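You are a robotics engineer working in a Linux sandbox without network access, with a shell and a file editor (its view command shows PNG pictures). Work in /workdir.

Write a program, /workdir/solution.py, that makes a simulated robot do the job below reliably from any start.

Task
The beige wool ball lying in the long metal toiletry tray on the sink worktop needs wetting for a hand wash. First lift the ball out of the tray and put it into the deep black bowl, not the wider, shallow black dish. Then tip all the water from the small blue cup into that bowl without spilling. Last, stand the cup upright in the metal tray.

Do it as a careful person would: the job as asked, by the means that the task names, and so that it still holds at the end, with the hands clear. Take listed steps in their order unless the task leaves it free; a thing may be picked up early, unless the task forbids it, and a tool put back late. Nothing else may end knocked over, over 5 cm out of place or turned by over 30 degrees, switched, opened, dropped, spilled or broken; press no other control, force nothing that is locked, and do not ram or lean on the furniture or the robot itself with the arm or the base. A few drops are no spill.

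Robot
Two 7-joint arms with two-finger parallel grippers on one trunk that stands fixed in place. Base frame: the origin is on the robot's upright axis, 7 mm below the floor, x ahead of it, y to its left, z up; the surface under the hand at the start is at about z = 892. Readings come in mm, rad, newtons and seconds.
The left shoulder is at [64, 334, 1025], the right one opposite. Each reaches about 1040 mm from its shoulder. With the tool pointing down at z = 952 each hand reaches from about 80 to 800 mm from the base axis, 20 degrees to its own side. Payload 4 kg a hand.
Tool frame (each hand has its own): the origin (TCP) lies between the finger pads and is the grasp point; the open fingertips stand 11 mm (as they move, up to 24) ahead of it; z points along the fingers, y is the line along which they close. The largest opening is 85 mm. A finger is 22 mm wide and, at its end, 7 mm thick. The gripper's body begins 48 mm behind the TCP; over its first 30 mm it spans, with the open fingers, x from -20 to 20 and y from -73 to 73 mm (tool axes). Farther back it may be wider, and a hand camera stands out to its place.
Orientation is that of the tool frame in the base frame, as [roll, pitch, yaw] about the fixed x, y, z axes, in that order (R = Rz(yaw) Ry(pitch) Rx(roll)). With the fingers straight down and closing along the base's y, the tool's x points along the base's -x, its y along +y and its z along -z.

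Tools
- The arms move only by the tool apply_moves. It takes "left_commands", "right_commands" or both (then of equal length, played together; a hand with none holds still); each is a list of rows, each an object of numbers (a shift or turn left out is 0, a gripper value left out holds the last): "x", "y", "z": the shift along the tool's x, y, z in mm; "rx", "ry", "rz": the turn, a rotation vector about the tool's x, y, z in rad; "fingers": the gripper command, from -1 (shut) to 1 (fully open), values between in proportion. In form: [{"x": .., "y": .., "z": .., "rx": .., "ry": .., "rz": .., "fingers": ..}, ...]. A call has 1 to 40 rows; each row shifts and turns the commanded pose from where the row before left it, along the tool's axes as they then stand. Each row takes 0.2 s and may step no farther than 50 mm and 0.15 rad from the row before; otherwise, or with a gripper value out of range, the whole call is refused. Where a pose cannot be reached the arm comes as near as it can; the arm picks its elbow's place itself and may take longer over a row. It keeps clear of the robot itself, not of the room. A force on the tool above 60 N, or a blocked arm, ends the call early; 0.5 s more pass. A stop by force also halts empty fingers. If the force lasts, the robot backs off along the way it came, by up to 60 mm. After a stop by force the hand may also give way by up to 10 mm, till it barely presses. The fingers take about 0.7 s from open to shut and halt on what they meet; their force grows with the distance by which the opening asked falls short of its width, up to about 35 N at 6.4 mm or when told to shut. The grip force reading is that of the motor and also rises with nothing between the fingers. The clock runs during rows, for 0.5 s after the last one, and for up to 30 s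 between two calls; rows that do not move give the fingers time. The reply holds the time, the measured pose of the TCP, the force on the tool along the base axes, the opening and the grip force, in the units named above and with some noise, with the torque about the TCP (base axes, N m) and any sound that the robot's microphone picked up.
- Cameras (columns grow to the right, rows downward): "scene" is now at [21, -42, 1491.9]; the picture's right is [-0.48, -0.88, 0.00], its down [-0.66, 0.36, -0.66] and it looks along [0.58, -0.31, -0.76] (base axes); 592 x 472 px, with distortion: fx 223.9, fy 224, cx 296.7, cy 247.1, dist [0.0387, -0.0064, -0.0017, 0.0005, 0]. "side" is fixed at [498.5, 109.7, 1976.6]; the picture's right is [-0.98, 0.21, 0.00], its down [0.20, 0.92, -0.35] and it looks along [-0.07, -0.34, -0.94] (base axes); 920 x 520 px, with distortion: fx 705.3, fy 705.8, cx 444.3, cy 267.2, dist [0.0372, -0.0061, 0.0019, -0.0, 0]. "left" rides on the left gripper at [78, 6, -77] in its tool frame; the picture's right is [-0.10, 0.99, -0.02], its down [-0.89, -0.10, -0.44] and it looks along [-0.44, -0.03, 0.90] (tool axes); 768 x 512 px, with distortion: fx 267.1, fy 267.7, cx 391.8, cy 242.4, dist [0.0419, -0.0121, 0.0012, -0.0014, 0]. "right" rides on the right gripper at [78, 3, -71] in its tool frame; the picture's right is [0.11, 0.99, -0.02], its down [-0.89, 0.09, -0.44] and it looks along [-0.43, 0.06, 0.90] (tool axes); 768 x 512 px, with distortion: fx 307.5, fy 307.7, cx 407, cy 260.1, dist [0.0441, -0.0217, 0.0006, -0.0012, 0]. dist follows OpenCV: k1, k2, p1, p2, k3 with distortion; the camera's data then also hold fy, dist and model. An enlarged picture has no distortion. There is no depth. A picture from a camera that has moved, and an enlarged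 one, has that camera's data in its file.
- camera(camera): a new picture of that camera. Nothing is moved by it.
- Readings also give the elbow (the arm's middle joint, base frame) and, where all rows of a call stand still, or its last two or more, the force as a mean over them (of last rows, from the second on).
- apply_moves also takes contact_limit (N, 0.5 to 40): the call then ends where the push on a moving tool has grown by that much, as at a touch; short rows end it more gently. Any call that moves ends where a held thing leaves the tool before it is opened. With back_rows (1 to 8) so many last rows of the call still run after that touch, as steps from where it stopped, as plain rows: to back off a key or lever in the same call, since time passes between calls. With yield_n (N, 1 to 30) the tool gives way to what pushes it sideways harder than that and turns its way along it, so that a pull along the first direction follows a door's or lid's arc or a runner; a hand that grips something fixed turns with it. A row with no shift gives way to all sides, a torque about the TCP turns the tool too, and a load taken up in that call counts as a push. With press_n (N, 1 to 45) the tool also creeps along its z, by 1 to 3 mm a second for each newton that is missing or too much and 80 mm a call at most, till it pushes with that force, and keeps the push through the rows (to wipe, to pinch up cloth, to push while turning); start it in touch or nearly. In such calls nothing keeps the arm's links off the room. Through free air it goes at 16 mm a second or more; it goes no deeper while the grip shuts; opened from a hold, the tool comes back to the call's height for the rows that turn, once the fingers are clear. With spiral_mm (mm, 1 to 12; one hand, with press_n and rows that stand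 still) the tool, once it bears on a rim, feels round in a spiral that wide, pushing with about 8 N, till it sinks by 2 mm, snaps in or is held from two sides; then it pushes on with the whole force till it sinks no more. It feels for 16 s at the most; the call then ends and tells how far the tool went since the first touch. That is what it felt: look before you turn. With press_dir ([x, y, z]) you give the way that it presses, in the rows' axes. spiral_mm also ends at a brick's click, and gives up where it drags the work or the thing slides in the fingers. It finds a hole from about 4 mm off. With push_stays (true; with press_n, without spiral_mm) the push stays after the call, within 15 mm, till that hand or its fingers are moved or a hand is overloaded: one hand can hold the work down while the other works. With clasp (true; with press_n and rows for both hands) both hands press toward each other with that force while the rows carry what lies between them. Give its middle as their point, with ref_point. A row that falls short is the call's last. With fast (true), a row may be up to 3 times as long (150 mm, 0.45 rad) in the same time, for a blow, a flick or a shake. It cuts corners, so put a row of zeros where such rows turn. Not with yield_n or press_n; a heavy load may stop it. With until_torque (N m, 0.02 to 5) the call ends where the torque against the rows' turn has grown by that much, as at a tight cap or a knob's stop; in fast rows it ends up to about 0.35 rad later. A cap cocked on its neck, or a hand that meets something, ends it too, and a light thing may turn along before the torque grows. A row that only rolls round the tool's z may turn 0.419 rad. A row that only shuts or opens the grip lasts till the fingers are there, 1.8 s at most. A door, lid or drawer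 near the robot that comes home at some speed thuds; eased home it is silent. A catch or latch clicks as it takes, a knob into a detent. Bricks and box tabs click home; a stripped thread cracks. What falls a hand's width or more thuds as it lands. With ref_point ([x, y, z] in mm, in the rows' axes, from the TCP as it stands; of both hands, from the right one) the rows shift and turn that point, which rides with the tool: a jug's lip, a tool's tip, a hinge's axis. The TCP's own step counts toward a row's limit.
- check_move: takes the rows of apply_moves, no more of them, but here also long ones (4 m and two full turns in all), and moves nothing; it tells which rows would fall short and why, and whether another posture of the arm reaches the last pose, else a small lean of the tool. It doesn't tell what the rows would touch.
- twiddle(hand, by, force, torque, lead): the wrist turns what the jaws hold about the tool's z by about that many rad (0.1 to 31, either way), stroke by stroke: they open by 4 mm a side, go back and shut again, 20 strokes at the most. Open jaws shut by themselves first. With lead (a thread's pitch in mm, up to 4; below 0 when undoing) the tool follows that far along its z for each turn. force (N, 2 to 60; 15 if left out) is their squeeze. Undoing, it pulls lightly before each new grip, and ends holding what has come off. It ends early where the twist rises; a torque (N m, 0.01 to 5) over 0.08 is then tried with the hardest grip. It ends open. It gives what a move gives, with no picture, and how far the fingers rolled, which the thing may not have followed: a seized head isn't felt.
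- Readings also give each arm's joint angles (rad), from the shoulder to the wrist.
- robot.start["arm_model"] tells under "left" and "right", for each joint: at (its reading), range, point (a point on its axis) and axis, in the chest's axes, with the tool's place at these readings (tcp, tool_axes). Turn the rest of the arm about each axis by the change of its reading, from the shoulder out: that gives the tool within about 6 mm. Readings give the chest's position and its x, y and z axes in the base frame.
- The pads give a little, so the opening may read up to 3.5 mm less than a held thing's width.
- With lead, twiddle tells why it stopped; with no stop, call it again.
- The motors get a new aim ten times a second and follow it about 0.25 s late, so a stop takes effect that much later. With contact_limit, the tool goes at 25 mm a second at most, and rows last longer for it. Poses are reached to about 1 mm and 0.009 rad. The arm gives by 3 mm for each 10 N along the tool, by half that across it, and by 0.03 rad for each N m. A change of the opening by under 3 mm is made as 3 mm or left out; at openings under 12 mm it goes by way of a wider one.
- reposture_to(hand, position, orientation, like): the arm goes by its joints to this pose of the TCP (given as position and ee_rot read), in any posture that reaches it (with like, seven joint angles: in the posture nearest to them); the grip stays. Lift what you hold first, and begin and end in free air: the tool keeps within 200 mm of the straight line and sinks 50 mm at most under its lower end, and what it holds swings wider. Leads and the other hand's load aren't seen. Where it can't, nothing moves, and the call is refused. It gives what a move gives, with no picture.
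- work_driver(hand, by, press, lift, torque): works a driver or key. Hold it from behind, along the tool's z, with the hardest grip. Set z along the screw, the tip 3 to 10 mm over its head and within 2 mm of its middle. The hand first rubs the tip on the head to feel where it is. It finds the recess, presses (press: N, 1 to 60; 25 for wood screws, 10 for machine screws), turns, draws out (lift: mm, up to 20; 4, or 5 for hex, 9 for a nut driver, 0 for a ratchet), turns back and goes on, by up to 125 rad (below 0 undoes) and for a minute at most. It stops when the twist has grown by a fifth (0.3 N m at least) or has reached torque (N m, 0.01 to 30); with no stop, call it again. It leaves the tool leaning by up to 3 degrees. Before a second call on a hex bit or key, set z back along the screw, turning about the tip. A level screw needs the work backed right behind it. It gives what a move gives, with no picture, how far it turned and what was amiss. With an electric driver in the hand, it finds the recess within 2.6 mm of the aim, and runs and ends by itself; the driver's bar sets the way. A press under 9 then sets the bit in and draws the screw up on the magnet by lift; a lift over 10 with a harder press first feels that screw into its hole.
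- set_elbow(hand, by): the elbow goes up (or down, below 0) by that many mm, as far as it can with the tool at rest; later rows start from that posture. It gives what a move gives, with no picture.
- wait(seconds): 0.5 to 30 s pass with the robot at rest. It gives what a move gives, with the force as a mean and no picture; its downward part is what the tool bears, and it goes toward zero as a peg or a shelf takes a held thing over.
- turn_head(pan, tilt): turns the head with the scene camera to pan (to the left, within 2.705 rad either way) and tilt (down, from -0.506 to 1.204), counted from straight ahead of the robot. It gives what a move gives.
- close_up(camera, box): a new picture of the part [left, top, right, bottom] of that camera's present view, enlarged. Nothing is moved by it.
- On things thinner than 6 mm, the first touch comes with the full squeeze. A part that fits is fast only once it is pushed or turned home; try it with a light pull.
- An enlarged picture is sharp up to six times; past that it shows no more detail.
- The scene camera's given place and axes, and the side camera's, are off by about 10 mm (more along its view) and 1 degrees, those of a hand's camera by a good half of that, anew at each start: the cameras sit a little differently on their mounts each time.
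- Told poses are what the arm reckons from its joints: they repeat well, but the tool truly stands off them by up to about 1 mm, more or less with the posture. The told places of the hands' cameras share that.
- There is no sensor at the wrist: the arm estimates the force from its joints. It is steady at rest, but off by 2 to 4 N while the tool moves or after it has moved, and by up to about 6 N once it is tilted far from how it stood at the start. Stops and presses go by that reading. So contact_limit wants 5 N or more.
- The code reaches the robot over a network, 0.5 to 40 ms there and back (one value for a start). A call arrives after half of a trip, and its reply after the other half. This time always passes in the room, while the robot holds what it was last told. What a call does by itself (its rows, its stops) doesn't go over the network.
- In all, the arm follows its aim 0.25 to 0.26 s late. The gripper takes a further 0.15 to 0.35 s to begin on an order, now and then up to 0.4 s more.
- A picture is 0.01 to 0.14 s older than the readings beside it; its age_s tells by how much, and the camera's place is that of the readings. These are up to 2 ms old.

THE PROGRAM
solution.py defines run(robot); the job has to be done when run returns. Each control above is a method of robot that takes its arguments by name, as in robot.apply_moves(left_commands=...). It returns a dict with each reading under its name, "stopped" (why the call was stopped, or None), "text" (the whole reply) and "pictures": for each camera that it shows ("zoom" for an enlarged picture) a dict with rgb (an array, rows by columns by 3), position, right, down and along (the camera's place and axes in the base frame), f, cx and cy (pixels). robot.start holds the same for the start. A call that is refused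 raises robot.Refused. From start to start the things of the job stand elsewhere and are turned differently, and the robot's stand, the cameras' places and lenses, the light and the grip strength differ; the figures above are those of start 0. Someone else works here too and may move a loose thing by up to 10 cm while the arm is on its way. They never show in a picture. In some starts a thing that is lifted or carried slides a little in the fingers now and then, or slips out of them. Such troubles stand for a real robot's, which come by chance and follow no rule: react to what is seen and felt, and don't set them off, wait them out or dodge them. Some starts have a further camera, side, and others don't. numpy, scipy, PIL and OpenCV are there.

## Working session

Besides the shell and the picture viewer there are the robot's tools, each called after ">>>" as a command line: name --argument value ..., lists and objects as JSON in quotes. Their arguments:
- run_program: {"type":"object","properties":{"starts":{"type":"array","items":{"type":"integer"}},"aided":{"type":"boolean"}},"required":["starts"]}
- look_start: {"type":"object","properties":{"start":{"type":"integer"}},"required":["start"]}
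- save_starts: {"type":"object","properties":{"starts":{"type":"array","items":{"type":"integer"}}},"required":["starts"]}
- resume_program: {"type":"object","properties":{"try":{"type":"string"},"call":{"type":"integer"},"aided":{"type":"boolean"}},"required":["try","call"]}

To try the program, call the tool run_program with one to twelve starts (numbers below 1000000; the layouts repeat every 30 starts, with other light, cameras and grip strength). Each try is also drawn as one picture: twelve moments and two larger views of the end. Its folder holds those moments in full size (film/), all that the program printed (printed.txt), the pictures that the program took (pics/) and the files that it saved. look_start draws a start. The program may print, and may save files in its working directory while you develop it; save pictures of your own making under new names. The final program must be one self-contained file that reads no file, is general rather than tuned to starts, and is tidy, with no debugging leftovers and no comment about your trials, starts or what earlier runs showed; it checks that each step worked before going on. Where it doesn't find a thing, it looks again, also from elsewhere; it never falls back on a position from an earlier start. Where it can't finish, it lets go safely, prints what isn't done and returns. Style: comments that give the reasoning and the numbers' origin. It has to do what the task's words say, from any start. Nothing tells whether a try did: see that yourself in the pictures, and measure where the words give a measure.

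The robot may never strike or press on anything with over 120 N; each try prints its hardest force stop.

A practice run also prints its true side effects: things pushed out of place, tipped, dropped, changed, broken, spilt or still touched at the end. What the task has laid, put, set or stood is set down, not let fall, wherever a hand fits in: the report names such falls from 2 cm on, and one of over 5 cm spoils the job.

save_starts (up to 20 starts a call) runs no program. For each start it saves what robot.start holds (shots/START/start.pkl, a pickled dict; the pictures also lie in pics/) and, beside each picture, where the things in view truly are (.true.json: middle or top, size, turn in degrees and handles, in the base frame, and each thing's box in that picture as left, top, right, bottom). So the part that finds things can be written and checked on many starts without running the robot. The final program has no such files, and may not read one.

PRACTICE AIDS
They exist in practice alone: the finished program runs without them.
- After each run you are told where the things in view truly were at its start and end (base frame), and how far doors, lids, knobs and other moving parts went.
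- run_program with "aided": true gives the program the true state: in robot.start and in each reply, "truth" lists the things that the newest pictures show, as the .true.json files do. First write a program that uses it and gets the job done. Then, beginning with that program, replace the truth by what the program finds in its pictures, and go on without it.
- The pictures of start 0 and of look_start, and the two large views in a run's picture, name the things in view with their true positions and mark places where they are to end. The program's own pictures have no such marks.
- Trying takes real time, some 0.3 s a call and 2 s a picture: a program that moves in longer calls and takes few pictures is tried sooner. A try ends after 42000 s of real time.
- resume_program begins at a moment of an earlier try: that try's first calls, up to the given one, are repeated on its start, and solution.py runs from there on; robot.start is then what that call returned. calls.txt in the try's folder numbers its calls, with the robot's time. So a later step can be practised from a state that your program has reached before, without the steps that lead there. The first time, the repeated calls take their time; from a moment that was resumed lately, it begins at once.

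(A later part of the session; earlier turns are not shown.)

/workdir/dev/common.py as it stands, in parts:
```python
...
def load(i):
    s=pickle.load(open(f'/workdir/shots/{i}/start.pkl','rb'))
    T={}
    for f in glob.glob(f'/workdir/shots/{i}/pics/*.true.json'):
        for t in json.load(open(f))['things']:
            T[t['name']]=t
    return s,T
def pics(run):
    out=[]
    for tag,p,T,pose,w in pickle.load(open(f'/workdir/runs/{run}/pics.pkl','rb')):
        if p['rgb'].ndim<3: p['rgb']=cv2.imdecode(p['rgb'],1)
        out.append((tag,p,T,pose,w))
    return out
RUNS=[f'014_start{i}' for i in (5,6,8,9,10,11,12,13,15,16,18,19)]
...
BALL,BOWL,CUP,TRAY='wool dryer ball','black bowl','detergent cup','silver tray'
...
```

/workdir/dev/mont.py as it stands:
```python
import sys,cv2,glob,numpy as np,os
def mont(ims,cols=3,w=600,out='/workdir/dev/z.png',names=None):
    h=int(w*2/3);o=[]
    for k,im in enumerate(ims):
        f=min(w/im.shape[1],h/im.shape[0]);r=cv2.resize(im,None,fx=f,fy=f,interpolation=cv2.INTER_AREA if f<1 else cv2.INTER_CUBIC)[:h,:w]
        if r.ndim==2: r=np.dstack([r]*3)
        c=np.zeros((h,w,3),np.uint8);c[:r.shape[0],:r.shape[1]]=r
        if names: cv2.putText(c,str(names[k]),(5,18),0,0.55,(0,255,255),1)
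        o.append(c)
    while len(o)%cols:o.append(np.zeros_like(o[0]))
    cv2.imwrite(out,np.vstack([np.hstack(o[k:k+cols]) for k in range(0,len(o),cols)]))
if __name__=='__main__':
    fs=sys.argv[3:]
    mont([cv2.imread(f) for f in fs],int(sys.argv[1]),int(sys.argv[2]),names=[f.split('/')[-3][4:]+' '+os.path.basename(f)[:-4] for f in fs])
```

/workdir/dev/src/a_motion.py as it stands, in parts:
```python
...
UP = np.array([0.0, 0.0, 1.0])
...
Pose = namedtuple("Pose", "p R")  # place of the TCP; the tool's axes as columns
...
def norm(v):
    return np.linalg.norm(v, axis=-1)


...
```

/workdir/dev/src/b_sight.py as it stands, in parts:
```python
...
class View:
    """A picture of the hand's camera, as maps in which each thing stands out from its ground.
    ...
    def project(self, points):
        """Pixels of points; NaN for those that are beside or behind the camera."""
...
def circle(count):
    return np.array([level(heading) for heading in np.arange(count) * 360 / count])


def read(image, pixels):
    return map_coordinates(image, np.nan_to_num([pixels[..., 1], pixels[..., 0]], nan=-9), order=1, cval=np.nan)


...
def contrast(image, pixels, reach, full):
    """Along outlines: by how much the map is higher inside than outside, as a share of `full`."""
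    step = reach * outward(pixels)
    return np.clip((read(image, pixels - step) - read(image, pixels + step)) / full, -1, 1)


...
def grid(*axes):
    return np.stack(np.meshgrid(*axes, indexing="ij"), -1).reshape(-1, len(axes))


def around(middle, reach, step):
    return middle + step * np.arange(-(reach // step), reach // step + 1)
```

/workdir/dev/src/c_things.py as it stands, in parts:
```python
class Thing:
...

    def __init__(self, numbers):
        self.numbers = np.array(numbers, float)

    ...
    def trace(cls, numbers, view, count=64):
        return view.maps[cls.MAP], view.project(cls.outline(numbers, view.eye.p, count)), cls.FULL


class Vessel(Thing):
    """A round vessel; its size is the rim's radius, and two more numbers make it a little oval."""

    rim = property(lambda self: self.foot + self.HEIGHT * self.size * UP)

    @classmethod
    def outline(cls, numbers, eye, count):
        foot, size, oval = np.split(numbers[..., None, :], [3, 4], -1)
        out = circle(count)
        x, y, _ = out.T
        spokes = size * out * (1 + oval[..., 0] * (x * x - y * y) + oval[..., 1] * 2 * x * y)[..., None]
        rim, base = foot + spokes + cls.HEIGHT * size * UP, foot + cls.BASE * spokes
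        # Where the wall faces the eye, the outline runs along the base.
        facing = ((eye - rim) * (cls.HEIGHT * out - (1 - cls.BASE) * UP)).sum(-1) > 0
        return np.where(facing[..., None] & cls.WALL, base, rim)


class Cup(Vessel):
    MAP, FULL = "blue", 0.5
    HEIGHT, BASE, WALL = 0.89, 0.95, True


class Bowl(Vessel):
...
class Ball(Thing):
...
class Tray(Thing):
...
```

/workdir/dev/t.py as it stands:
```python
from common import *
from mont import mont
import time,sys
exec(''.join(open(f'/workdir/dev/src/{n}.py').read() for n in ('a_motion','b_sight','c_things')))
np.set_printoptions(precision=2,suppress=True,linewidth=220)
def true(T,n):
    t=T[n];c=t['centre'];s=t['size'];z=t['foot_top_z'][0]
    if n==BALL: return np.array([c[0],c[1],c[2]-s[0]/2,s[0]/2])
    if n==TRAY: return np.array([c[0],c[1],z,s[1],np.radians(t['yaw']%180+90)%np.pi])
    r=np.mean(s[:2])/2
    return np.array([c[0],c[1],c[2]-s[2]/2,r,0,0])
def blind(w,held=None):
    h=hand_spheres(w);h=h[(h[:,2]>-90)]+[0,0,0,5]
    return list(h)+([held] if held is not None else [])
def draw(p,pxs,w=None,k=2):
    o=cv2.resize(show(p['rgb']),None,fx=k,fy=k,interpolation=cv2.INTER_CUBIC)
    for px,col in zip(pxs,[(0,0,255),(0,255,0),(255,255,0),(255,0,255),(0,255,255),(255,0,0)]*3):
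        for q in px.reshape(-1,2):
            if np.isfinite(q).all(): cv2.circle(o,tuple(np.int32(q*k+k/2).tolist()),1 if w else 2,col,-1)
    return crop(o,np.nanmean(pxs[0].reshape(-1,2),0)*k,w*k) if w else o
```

View /workdir/dev/z.png

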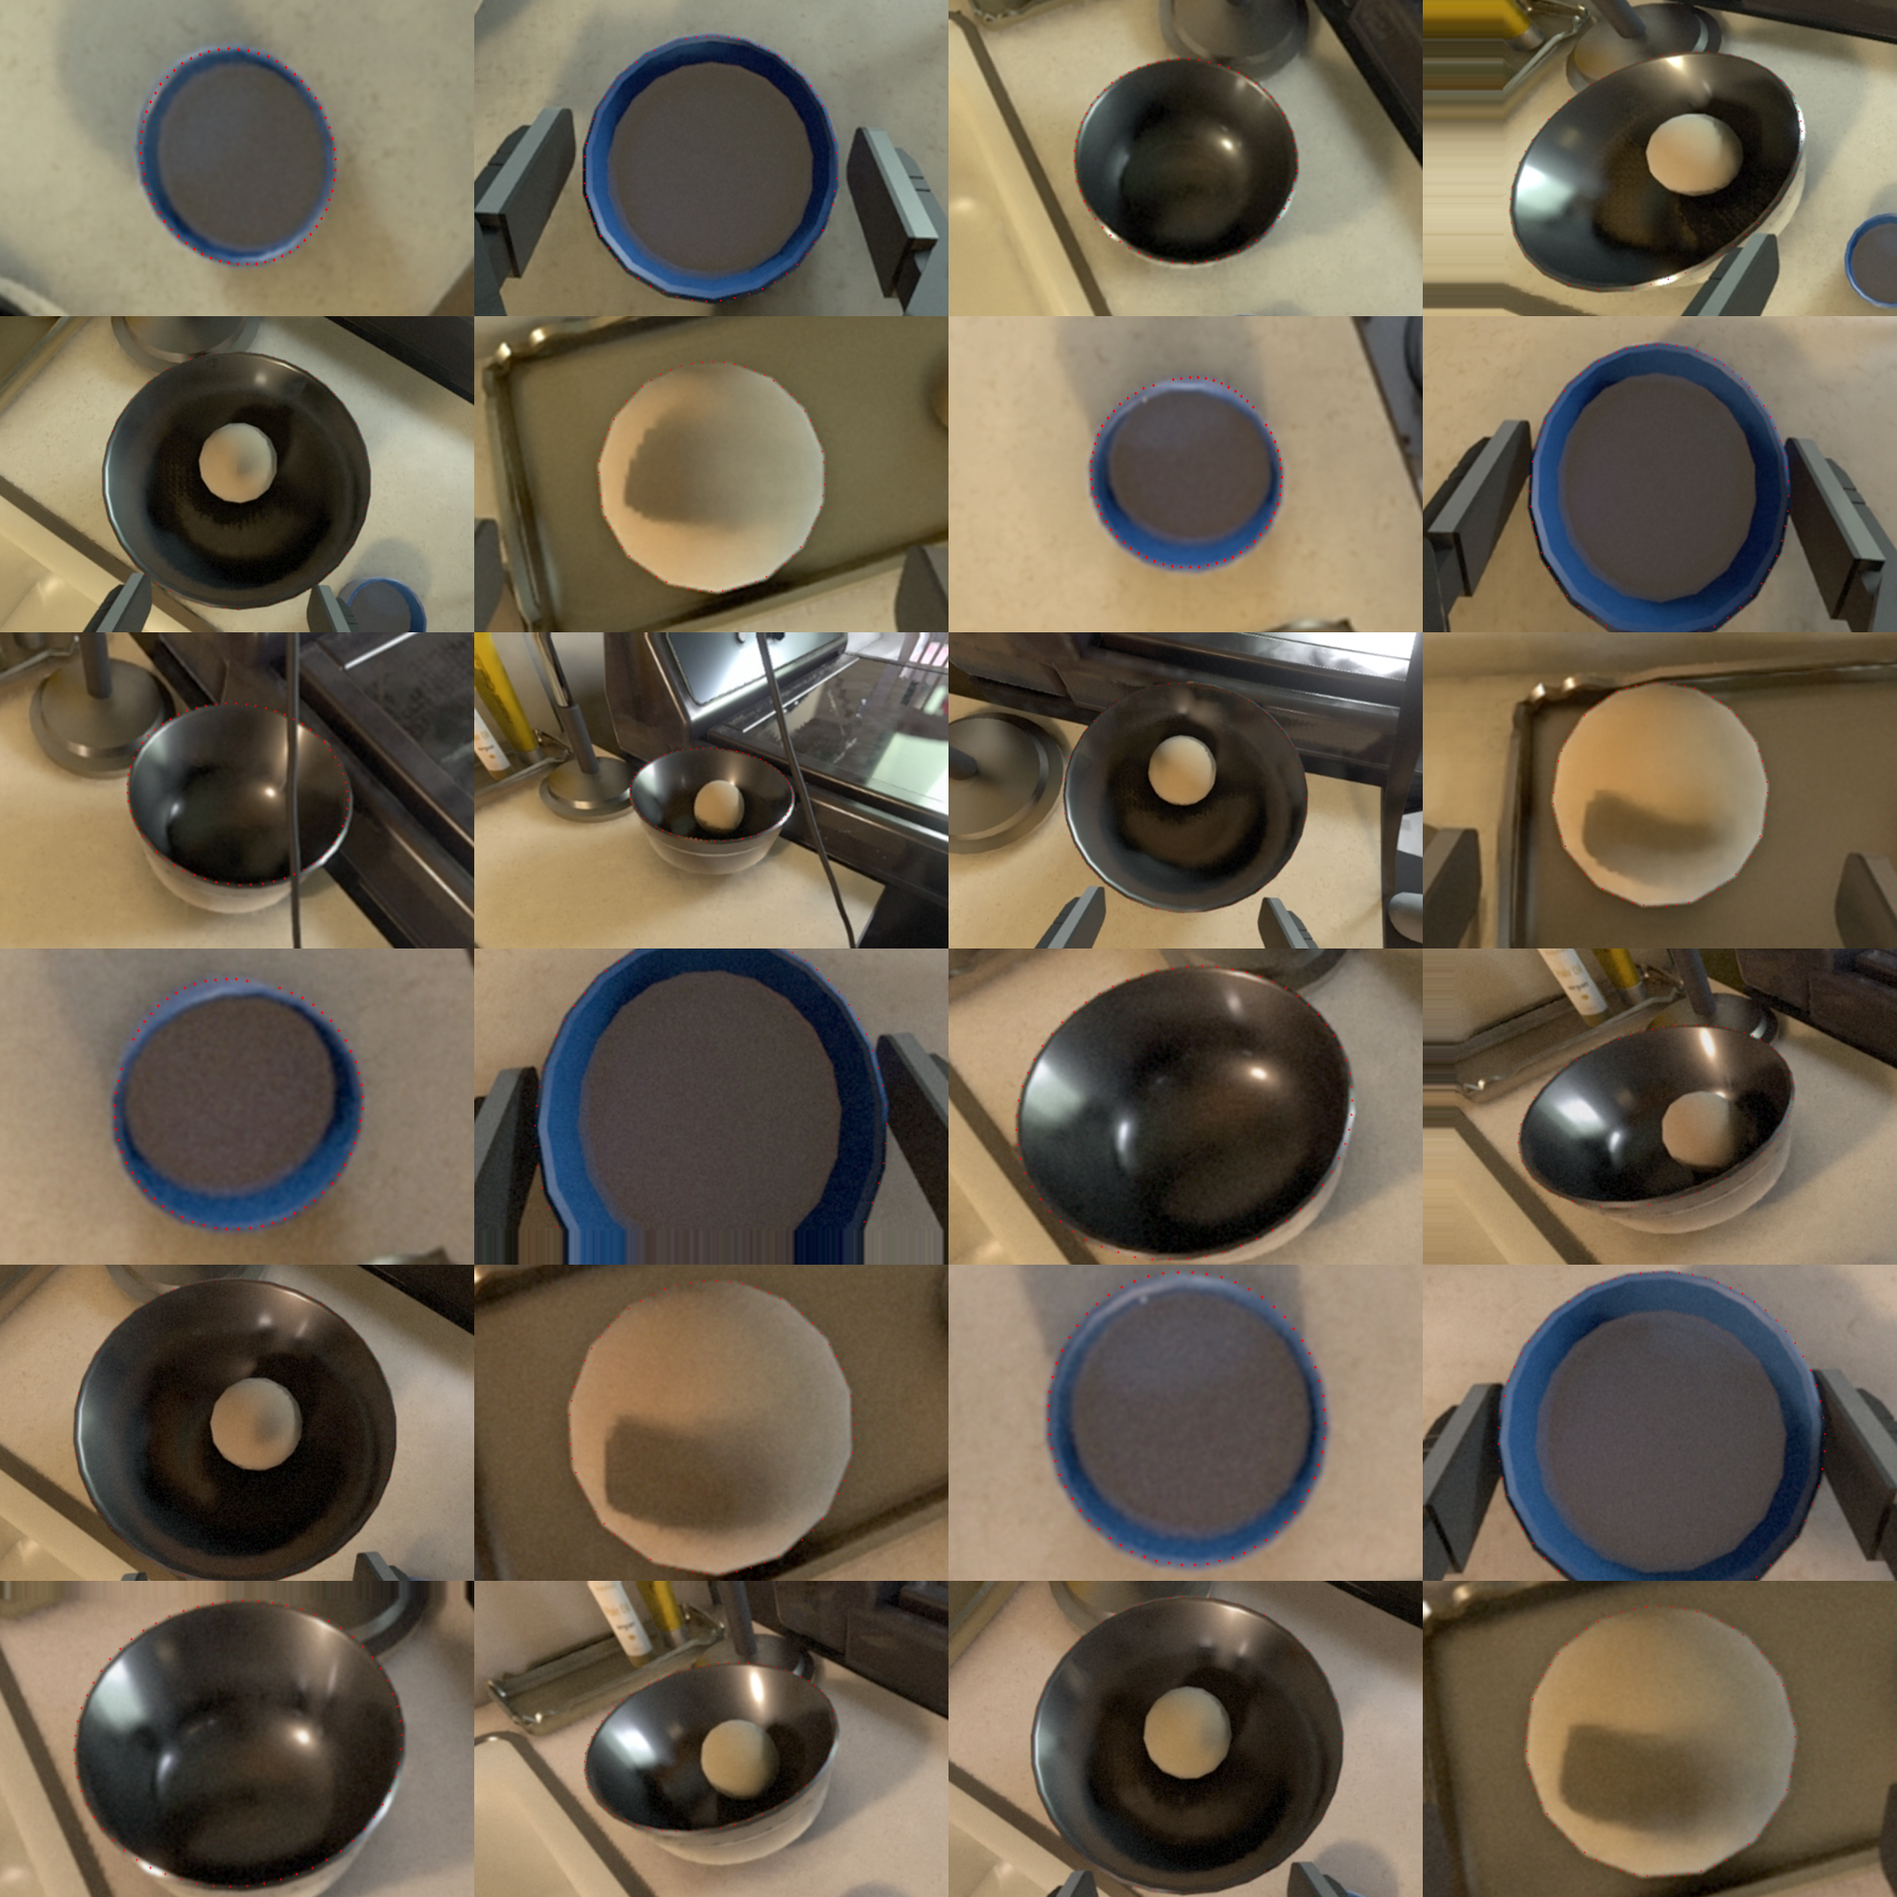

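```bash
cd /workdir/dev && python3 - <<'E'
import re
s=open('src/c_things.py').read()
a=s.index('class Vessel');b=s.index('class Cup')
s=s[:a]+'''class Vessel(Thing):
    """A round vessel; its size is the rim's radius."""

    rim = property(lambda self: self.foot + self.HEIGHT * self.size * UP)

    @classmethod
    def outline(cls, numbers, eye, count):
        foot, size, out = numbers[..., None, :3], numbers[..., None, 3:4], circle(count)
        rim, base = foot + size * (out + cls.HEIGHT * UP), foot + cls.BASE * size * out
        # Where the wall faces the eye, the outline runs along the base.
        facing = ((eye - rim) * (cls.HEIGHT * out - (1 - cls.BASE) * UP)).sum(-1) > 0
        return np.where(facing[..., None] & cls.WALL, base, rim)


'''+s[b:]
s=s.replace('0.89, 0.95','0.89, 0.92')
open('src/c_things.py','w').write(s)
s=open('t.py').read().replace(',r,0,0])',',r])');open('t.py','w').write(s)
E
cat > ref_test.py <<'E'
from t import *
REF=pickle.load(open('ref2.pkl','rb'));R2={}
ims=[];S=[]
def tips(w,s):
    c=np.array([(s[0],w/2+s[1],-20),(s[0],w/2+s[2],s[3]),(s[4],w/2+s[2],s[3]),(s[4],w/2+s[2]+6,s[3])])
    line=np.vstack([np.linspace(a,b,n,endpoint=False) for a,b,n in zip(c,c[1:],(16,10,8))])
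    return np.array([line*(1,-1,1),line[::-1]])
for run in RUNS:
    mount=REF[run][:6].copy()
    D={d[0]:d for d in pics(run)}
    V={t:View(D[t][1],Pose(*D[t][3]),blind(85),mount) for t in ('s0','s1','s2','s3','ball1','ball2','ball_at','ball_done','cup1','cup2','cup_at')}
    T=D['s3'][2]
    x0=np.r_[mount,true(T,CUP),true(T,BOWL),true(T,BALL),0,0,0,0]
    f0=V['s0'].focal.copy();m0=V['s0'].middle.copy();l0=V['s0'].lens.copy()
    def outl(x):
        mount[:]=x[:6]
        for v in V.values(): v.focal=f0*(1+x[18]/100);v.middle=m0+x[19:21];v.lens=l0+[x[21]/100,0,0,0,0]
        return [Cup.trace(x[6:10],V[t]) for t in ('s0','s1','s2','cup1','cup2','cup_at')]+[Bowl.trace(x[10:14],V[t]) for t in ('s0','s1','s2','s3','ball_done','cup1')]+[Ball.trace(x[14:18],V[t]) for t in ('s3','ball1','ball2','ball_at')]
    y=fit(outl,x0,np.array([4,4,8,.008,.008,.008]+[.2,.2,.2,.5]*3+[1,3,3,1]),(5,3,2,2))
    x=fit(outl,x0,np.array([4,4,8,.008,.008,.008]+[.2,.2,.2,.5]*3+[0]*4),(5,3,2,2))
    outl(x);R2[run]=x[:6]
    d=x-x0;d[3:6]*=57.3
    v=V['s3'];im=-np.max([V[t].whole for t in ('s0','s1','s2','s3','ball1','cup1','cup2')],0)
    f=lambda s:[(im,px,.5) for px in v.project(tips(85,s)@v.tool.R.T+v.tool.p)]
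    s=fit(f,np.array([-11,0,0,11,11.]),np.array([2,2,2,2,2.]),(8,5,3,2,2));S.append(s)
    print(run[9:],d[:6].round(1),d[[9,13,17]].round(1),'intr',y[18:].round(2),'finger',s)
    ims.append(draw(D['cup2'][1],[np.array([o[1] for o in f(s)])],400,2))
print(np.median(S,0),np.std(S,0))
pickle.dump(R2,open('ref3.pkl','wb'))
mont(ims[:6],2,800)
E
python3 ref_test.py
```

```text
5 [-1.7 -0.8  1.  -0.   0.1 -0.2] [-0.1  0.3 -0.3] intr [ 0.34 -0.6  -0.74 -0.55] finger [-10.6    0.19   0.3   10.69   8.66]
6 [-1.4  0.6  0.5  0.1  0.1  0.2] [-0.5  0.  -0.5] intr [-0.14  2.04 -1.24  0.5 ] finger [-11.6    0.11   0.13  12.01   7.48]
8 [-0.4  0.1 -1.5 -0.   0.1 -0. ] [-0.1  0.5 -0. ] intr [ 0.19  2.26 -3.17 -1.6 ] finger [-11.53  -0.13   0.12  11.55   7.14]
9 [-0.6  0.7  0.6  0.2  0.1  0.1] [-0.5 -0.4 -0.4] intr [ 0.62 -0.91 -0.66 -0.68] finger [-10.04  -1.03  -0.76  10.28   8.61]
10 [-0.8  0.   0.2  0.1  0.1 -0. ] [ 0.2  0.1 -0.5] intr [ 0.69  4.26  0.79 -0.13] finger [-10.15  -0.46  -0.46  10.77   9.1 ]
11 [-0.3  1.1  1.9  0.1  0.  -0. ] [-0.   0.2 -0.1] intr [-0.41 -0.96 -1.04  0.11] finger [-13.37   0.68   1.4   13.07   5.77]
12 [ 1.6 -1.  -2.5 -0.1 -0.   0.2] [ 0.1  0.6 -0.2] intr [ 0.02  0.61  3.   -0.98] finger [-11.29   0.57   0.51  11.23   8.12]
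13 [ 0.6 -0.5  0.9 -0.  -0.  -0.2] [-0.3  0.1 -0.3] intr [-0.62  1.41  1.94 -1.97] finger [-11.79   0.49   0.65  11.73   7.73]
15 [ 0.1 -2.  -1.6 -0.2  0.1 -0.4] [ 0.1 -0.2 -0.1] intr [ 1.25  2.23 -1.67 -1.19] finger [-5.91 -1.72 -1.3   8.01 11.75]
16 [-0.6 -0.1 -0.2 -0.1  0.  -0. ] [0.3 1.3 0.2] intr [-0.66 -2.08  1.49 -0.39] finger [-7.94 -1.03 -0.84  7.63 10.35]
18 [-0.8 -0.4 -0.4 -0.2  0.   0.1] [ 0.4  1.1 -0. ] intr [ 1.06 -2.38 -0.32 -0.97] finger [-10.7    0.81   0.7   10.46   9.13]
19 [-0.4 -0.7  1.   0.  -0.  -0.1] [-0.1  0.4 -0.3] intr [ 0.17  1.93  0.06 -1.  ] finger [-10.97   0.13   0.22  11.85   8.33]
38 [-0.2 -0.1 -1.2 -0.  -0.   0. ] [-0.   0.3 -0.3] intr [ 0.12  0.61  0.   -0.64] finger [-9.59 -0.62 -0.46  9.73  9.18]
68 [-0.4  0.2 -0.2  0.   0.  -0. ] [-0.2 -0.1 -0.5] intr [ 0.25 -0.68  0.75 -0.98] finger [-9.24 -1.12 -1.04  9.21  9.2 ]
98 [ 0.4  0.  -1.4  0.  -0.1 -0. ] [ 0.1  0.6 -0.5] intr [ 0.35  0.63 -1.41 -0.56] finger [-12.6    1.25   1.14  12.97   7.41]
128 [ 0.7 -0.5 -0.5  0.  -0.1  0. ] [ 0.2  0.4 -0.2] intr [ 0.67 -0.18 -0.79 -1.44] finger [-10.17   0.06   0.7   11.24   9.45]
36 [-1.  -0.1  0.9  0.1  0.   0.1] [-0.2  0.1 -0.4] intr [ 0.23  0.59 -0.72 -0.34] finger [-10.52  -0.46  -0.4   10.21   8.2 ]
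66 [ 0.3 -1.   2.1  0.1  0.  -0. ] [-0.3 -0.6 -0.5] intr [ 0.31 -2.41 -1.09  0.72] finger [-11.4    1.19  -0.16  10.9    9.66]
96 [-0.9 -0.2  1.3  0.1 -0.   0.2] [-0.   0.1 -0.3] intr [ 0.24  2.72 -0.43 -1.29] finger [-11.28   0.16   0.22  11.96   7.91]
126 [-0.5 -0.4 -2.  -0.1 -0.   0.3] [-0.1 -0.1 -0.4] intr [ 0.71 -2.06 -1.59 -0.98] finger [-10.67  -0.05  -0.04  10.94   8.52]
156 [-0.9 -0.1  0.3  0.   0.1  0.1] [-0.2  0.2 -0.5] intr [-0.29  1.56 -2.68  0.65] finger [-12.35   0.72   0.46  12.57   6.89]
[-10.7    0.11   0.13  10.94   8.52] [1.58 0.77 0.69 1.39 1.26]
```

```bash
cd /workdir/dev && python3 - <<'E'
s=open('src/c_things.py').read()
s=s.replace('''

class Vessel''','''
    @classmethod
    def score(cls, candidates, views, blur):
        """How well each candidate's outline shows, up to 1, if it may be `blur` mm off."""
        shown = []
        for view in views:
            image, pixels, full = cls.trace(candidates, view, 24 if blur else 64)
            reach = 2.5 + blur * view.focal[0] / norm(candidates[:, :3] - view.eye.p)
            shown.append(contrast(image, pixels, reach[:, None, None], full))
        shown = np.hstack(shown)
        # Hidden parts don't count against a candidate as long as half of it is in sight.
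        return np.nansum(shown, 1) / np.maximum(np.isfinite(shown).sum(1), shown.shape[1] / 2)

    @classmethod
    def find(cls, views, candidates, step, slack):
        """Fits the most promising candidates (`step` mm apart); gives the best, if it is clear."""
        scores = np.concatenate([cls.score(candidates[i:i + 5000], views, step / 2)
                                 for i in range(0, len(candidates), 5000)])
        fits = []
        for _ in range(4):
            start = candidates[scores.argmax()]
            scores[norm(candidates[:, :2] - start[:2]) < 2.5 * step] = -1
            fits.append(fit(lambda numbers: [cls.trace(numbers, view) for view in views], start, np.array(slack)))
        scores = cls.score(np.array(fits), views, 0)
        cls.last = scores, np.array(fits)  #DEV
        return cls(fits[scores.argmax()]) if scores.max() > cls.CLEAR else None


class Vessel''',1).replace('''    def __init__(self, numbers):''','''    CLEAR = 0

    def __init__(self, numbers):''')
open('src/c_things.py','w').write(s)
E
cat > find_test.py <<'E'
from t import *
REF=pickle.load(open('ref3.pkl','rb'))
def rep(c,o,t):
    s,f=c.last;far=norm(f[:,:2]-t[:2])>20
    return f"{c.__name__} {(o.numbers-t).round(1)} {s.max():.2f}/{max(list(s[far])+[0]):.2f}"
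ims=[]
for run in RUNS:
    mount=REF[run].copy()
    D={d[0]:d for d in pics(run)};t0=time.time()
    V={t:View(D[t][1],Pose(*D[t][3]),blind(85),mount) for t in ('s1','s2','s3','ball1')}
    T=D['s3'][2];vs=[V['s1'],V['s2']]
    cup=Cup.find(vs,grid(np.arange(180,800,10),np.arange(-500,50,10),np.arange(820,1040,20),[35]),10,[10,10,20,3])
    x,y,z,r=cup.numbers
    bowl=Bowl.find(vs,grid(np.arange(250,800,10),np.arange(-550,50,10),[z],r*np.array([2.5,2.66,2.8])),10,[10,10,10,6])
    tray=Tray.find([V['s3']],grid(np.arange(650,1050,10),np.arange(-500,50,10),[z],[r*8.24],np.radians(np.arange(70,111,5))),10,[10,10,0,10,.05])
    ball=Ball.find([V['s3']],grid(around(tray.foot[0],150,8),around(tray.foot[1],250,8),[z+3.5],[r]),8,[10,10,0,1])
    tr=true(T,TRAY);tray.numbers[4]=tr[4]+np.degrees(tray.numbers[4]-tr[4])
    print(run[9:],rep(Cup,cup,true(T,CUP)),rep(Bowl,bowl,true(T,BOWL)),rep(Tray,tray,tr),rep(Ball,ball,true(T,BALL)),'%.1fs'%(time.time()-t0))
    ims.append(draw(D['ball1'][1],[Tray.trace(tr,V['ball1'])[1]],480,2))
mont(ims[:12],3,640)
E
python3 find_test.py
```

```text
5 Cup [-0.4 -0.5 -5.   0.1] 1.00/0.25 Bowl [ 0.4 -0.7 -1.5  0.6] 0.82/0.31 Tray [13.4 -5.3 -5.   4.1  0.4] 0.60/0.51 Ball [ 2.3 -0.9 -4.5  0.6] 1.00/0.60 1.5s
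6 Cup [ 0.1 -0.9 -8.1  0.1] 1.00/0.30 Bowl [-2.4  1.   0.3 -2.3] 0.49/0.27 Tray [25.2 -6.  -8.6 10.7 -2.7] 0.63/0.63 Ball [ 8.4 -1.9 -8.6  1. ] 1.00/0.61 1.2s
8 Cup [ 0.2  1.  -3.2  0.1] 0.98/0.30 Bowl [ 0.5  0.1 -2.6  1.3] 0.66/0.21 Tray [20.7 -2.9 -3.7  8.7  1.1] 0.56/0.56 Ball [ 5.  -1.2 -3.7  0.6] 1.00/0.57 1.3s
9 Cup [ 0.3 -1.  -7.3  0.2] 0.97/0.22 Bowl [ 1.6 -1.6 -4.2  1.3] 0.75/0.19 Tray [ 65.6 259.   -7.3  -5.   -2.1] 0.52/0.52 Ball [ 6.9 -2.8 -7.3  0.8] 1.00/0.25 1.4s
10 Cup [-0.1  1.4  3.   0.3] 0.96/0.49 Bowl [ 0.4  1.   3.  -0.8] 0.75/0.36 Tray [ 6.2 -1.9  2.5 -0.8  2.5] 0.68/0.44 Ball [-1.8  1.6  3.   0. ] 1.00/0.62 1.3s
11 Cup [ 1.8  1.   1.2 -0.1] 0.96/0.40 Bowl [-1.9  1.3  5.3 -2.7] 0.85/0.30 Tray [ 36.8 227.1   1.2  -4.9  -5.9] 0.55/0.55 Ball [-1.   0.   1.7  0.4] 1.00/0.69 1.3s
12 Cup [ 1.9  0.4  3.1 -0.7] 0.94/0.26 Bowl [-3.4  3.2  6.6 -3. ] 0.53/0.25 Tray [ 17.4 258.7   3.1 -33.2  -0.9] 0.58/0.58 Ball [-3.6 -0.6  2.6  0. ] 1.00/0.53 1.2s
13 Cup [ 0.3 -0.3 -3.9 -0.7] 0.87/0.26 Bowl [-2.9 -0.   2.7 -2.4] 0.97/0.41 Tray [12.2 -1.8 -3.9  2.   2.7] 0.66/0.44 Ball [ 2.3 -0.1 -3.9  1. ] 1.00/0.62 1.3s
15 Cup [ -0.3  -0.6 -10.    1.2] 0.95/0.40 Bowl [-0.5 -1.   0.4 -0.8] 0.80/0.31 Tray [ 8.  -7.  -9.5  8.4 -0.9] 0.74/0.62 Ball [ 6.3 -2.  -9.5  1.5] 1.00/0.62 1.6s
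16 Cup [-0.1  0.  -2.5  0.2] 0.99/0.29 Bowl [ 0.5 -0.2 -1.7  1.6] 0.86/0.26 Tray [ 19.9 -12.5  -2.    7.6  -0.6] 0.59/0.59 Ball [ 5.  -2.5 -2.   0.4] 1.00/0.60 1.7s
18 Cup [-0.8  0.2 -6.   0.8] 0.99/0.31 Bowl [ 0.5  0.3 -1.5  0.7] 0.81/0.27 Tray [ 23.1 -12.8  -5.5  11.6  -1.2] 0.59/0.59 Ball [ 7.2 -2.5 -5.5  0.7] 1.00/0.53 1.6s
19 Cup [-0.  -1.1 -2.3 -0.5] 0.93/0.28 Bowl [ 0.5 -1.4 -2.7  0.8] 0.98/0.41 Tray [ 9.8 -2.2 -2.8  1.6  1.7] 0.71/0.62 Ball [ 0.  -0.  -2.8  0.7] 1.00/0.62 1.3s
38 Cup [-0.   0.4 -3.9  0.2] 0.99/0.30 Bowl [ 1.4  0.1 -4.8  1.9] 0.69/0.16 Tray [20.8 -1.7 -4.4  9.4 -0.8] 0.49/0.49 Ball [ 4.4  0.  -4.4  0.4] 1.00/0.71 1.4s
68 Cup [-0.   0.2 -2.7  0. ] 0.95/0.19 Bowl [-3.1 -0.5  5.1 -1.5] 0.71/0.18 Tray [17.5 -1.4 -3.2  7.3 -0.9] 0.49/0.42 Ball [ 2.5  0.2 -3.2  0.3] 1.00/0.62 1.4s
98 Cup [-0.  -0.5 -2.   0.2] 0.96/0.24 Bowl [ 0.1 -0.1 -1.9  1.2] 0.69/0.24 Tray [15.9 -0.5 -2.5  5.8 -0.9] 0.50/0.36 Ball [ 1.1  0.2 -2.5  0.2] 1.00/0.69 1.1s
128 Cup [ 0.2  0.3  2.1 -0.3] 0.97/0.24 Bowl [-3.3 -0.1  4.6 -0.7] 0.71/0.18 Tray [13.1  0.6  1.6  4.  -0.6] 0.50/0.40 Ball [-1.4  0.9  1.6 -0.1] 1.00/0.64 1.4s
36 Cup [-0.6 -0.1 -5.1  0.1] 0.96/0.31 Bowl [-6.3  6.4  7.  -3.8] 0.81/0.27 Tray [22.3 -4.2 -5.6  9.4 -2.3] 0.61/0.61 Ball [ 5.5 -0.6 -5.6  0.5] 1.00/0.66 1.3s
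66 Cup [-0.6 -0.6 -3.2 -0.1] 0.95/0.32 Bowl [-6.   6.9  6.2 -3.9] 0.87/0.27 Tray [20.4 -1.5 -3.7  6.2 -1.5] 0.61/0.61 Ball [ 3.   0.7 -3.7  0.4] 0.99/0.65 1.3s
96 Cup [-0.4 -0.6 -5.7  0.3] 0.97/0.25 Bowl [-3.8  2.   4.3 -3.4] 0.52/0.25 Tray [24.  -4.5 -6.2  9.6 -3.1] 0.60/0.60 Ball [ 6.3 -1.  -6.2  0.7] 1.00/0.56 1.4s
126 Cup [-0.  -1.  -5.1  0.2] 0.94/0.29 Bowl [ 0.9 -0.3  0.7 -0.1] 0.84/0.24 Tray [22.9 -5.  -5.6  7.6 -3. ] 0.57/0.57 Ball [ 5.5 -1.5 -5.6  0.6] 1.00/0.67 1.4s
156 Cup [-0.3 -0.5 -5.8  0.2] 0.98/0.27 Bowl [-4.5  4.2  3.2 -2.7] 0.41/0.22 Tray [23.1 -4.4 -6.3 10.1 -2.5] 0.67/0.67 Ball [ 6.  -0.6 -6.3  0.5] 0.99/0.54 1.3s
```

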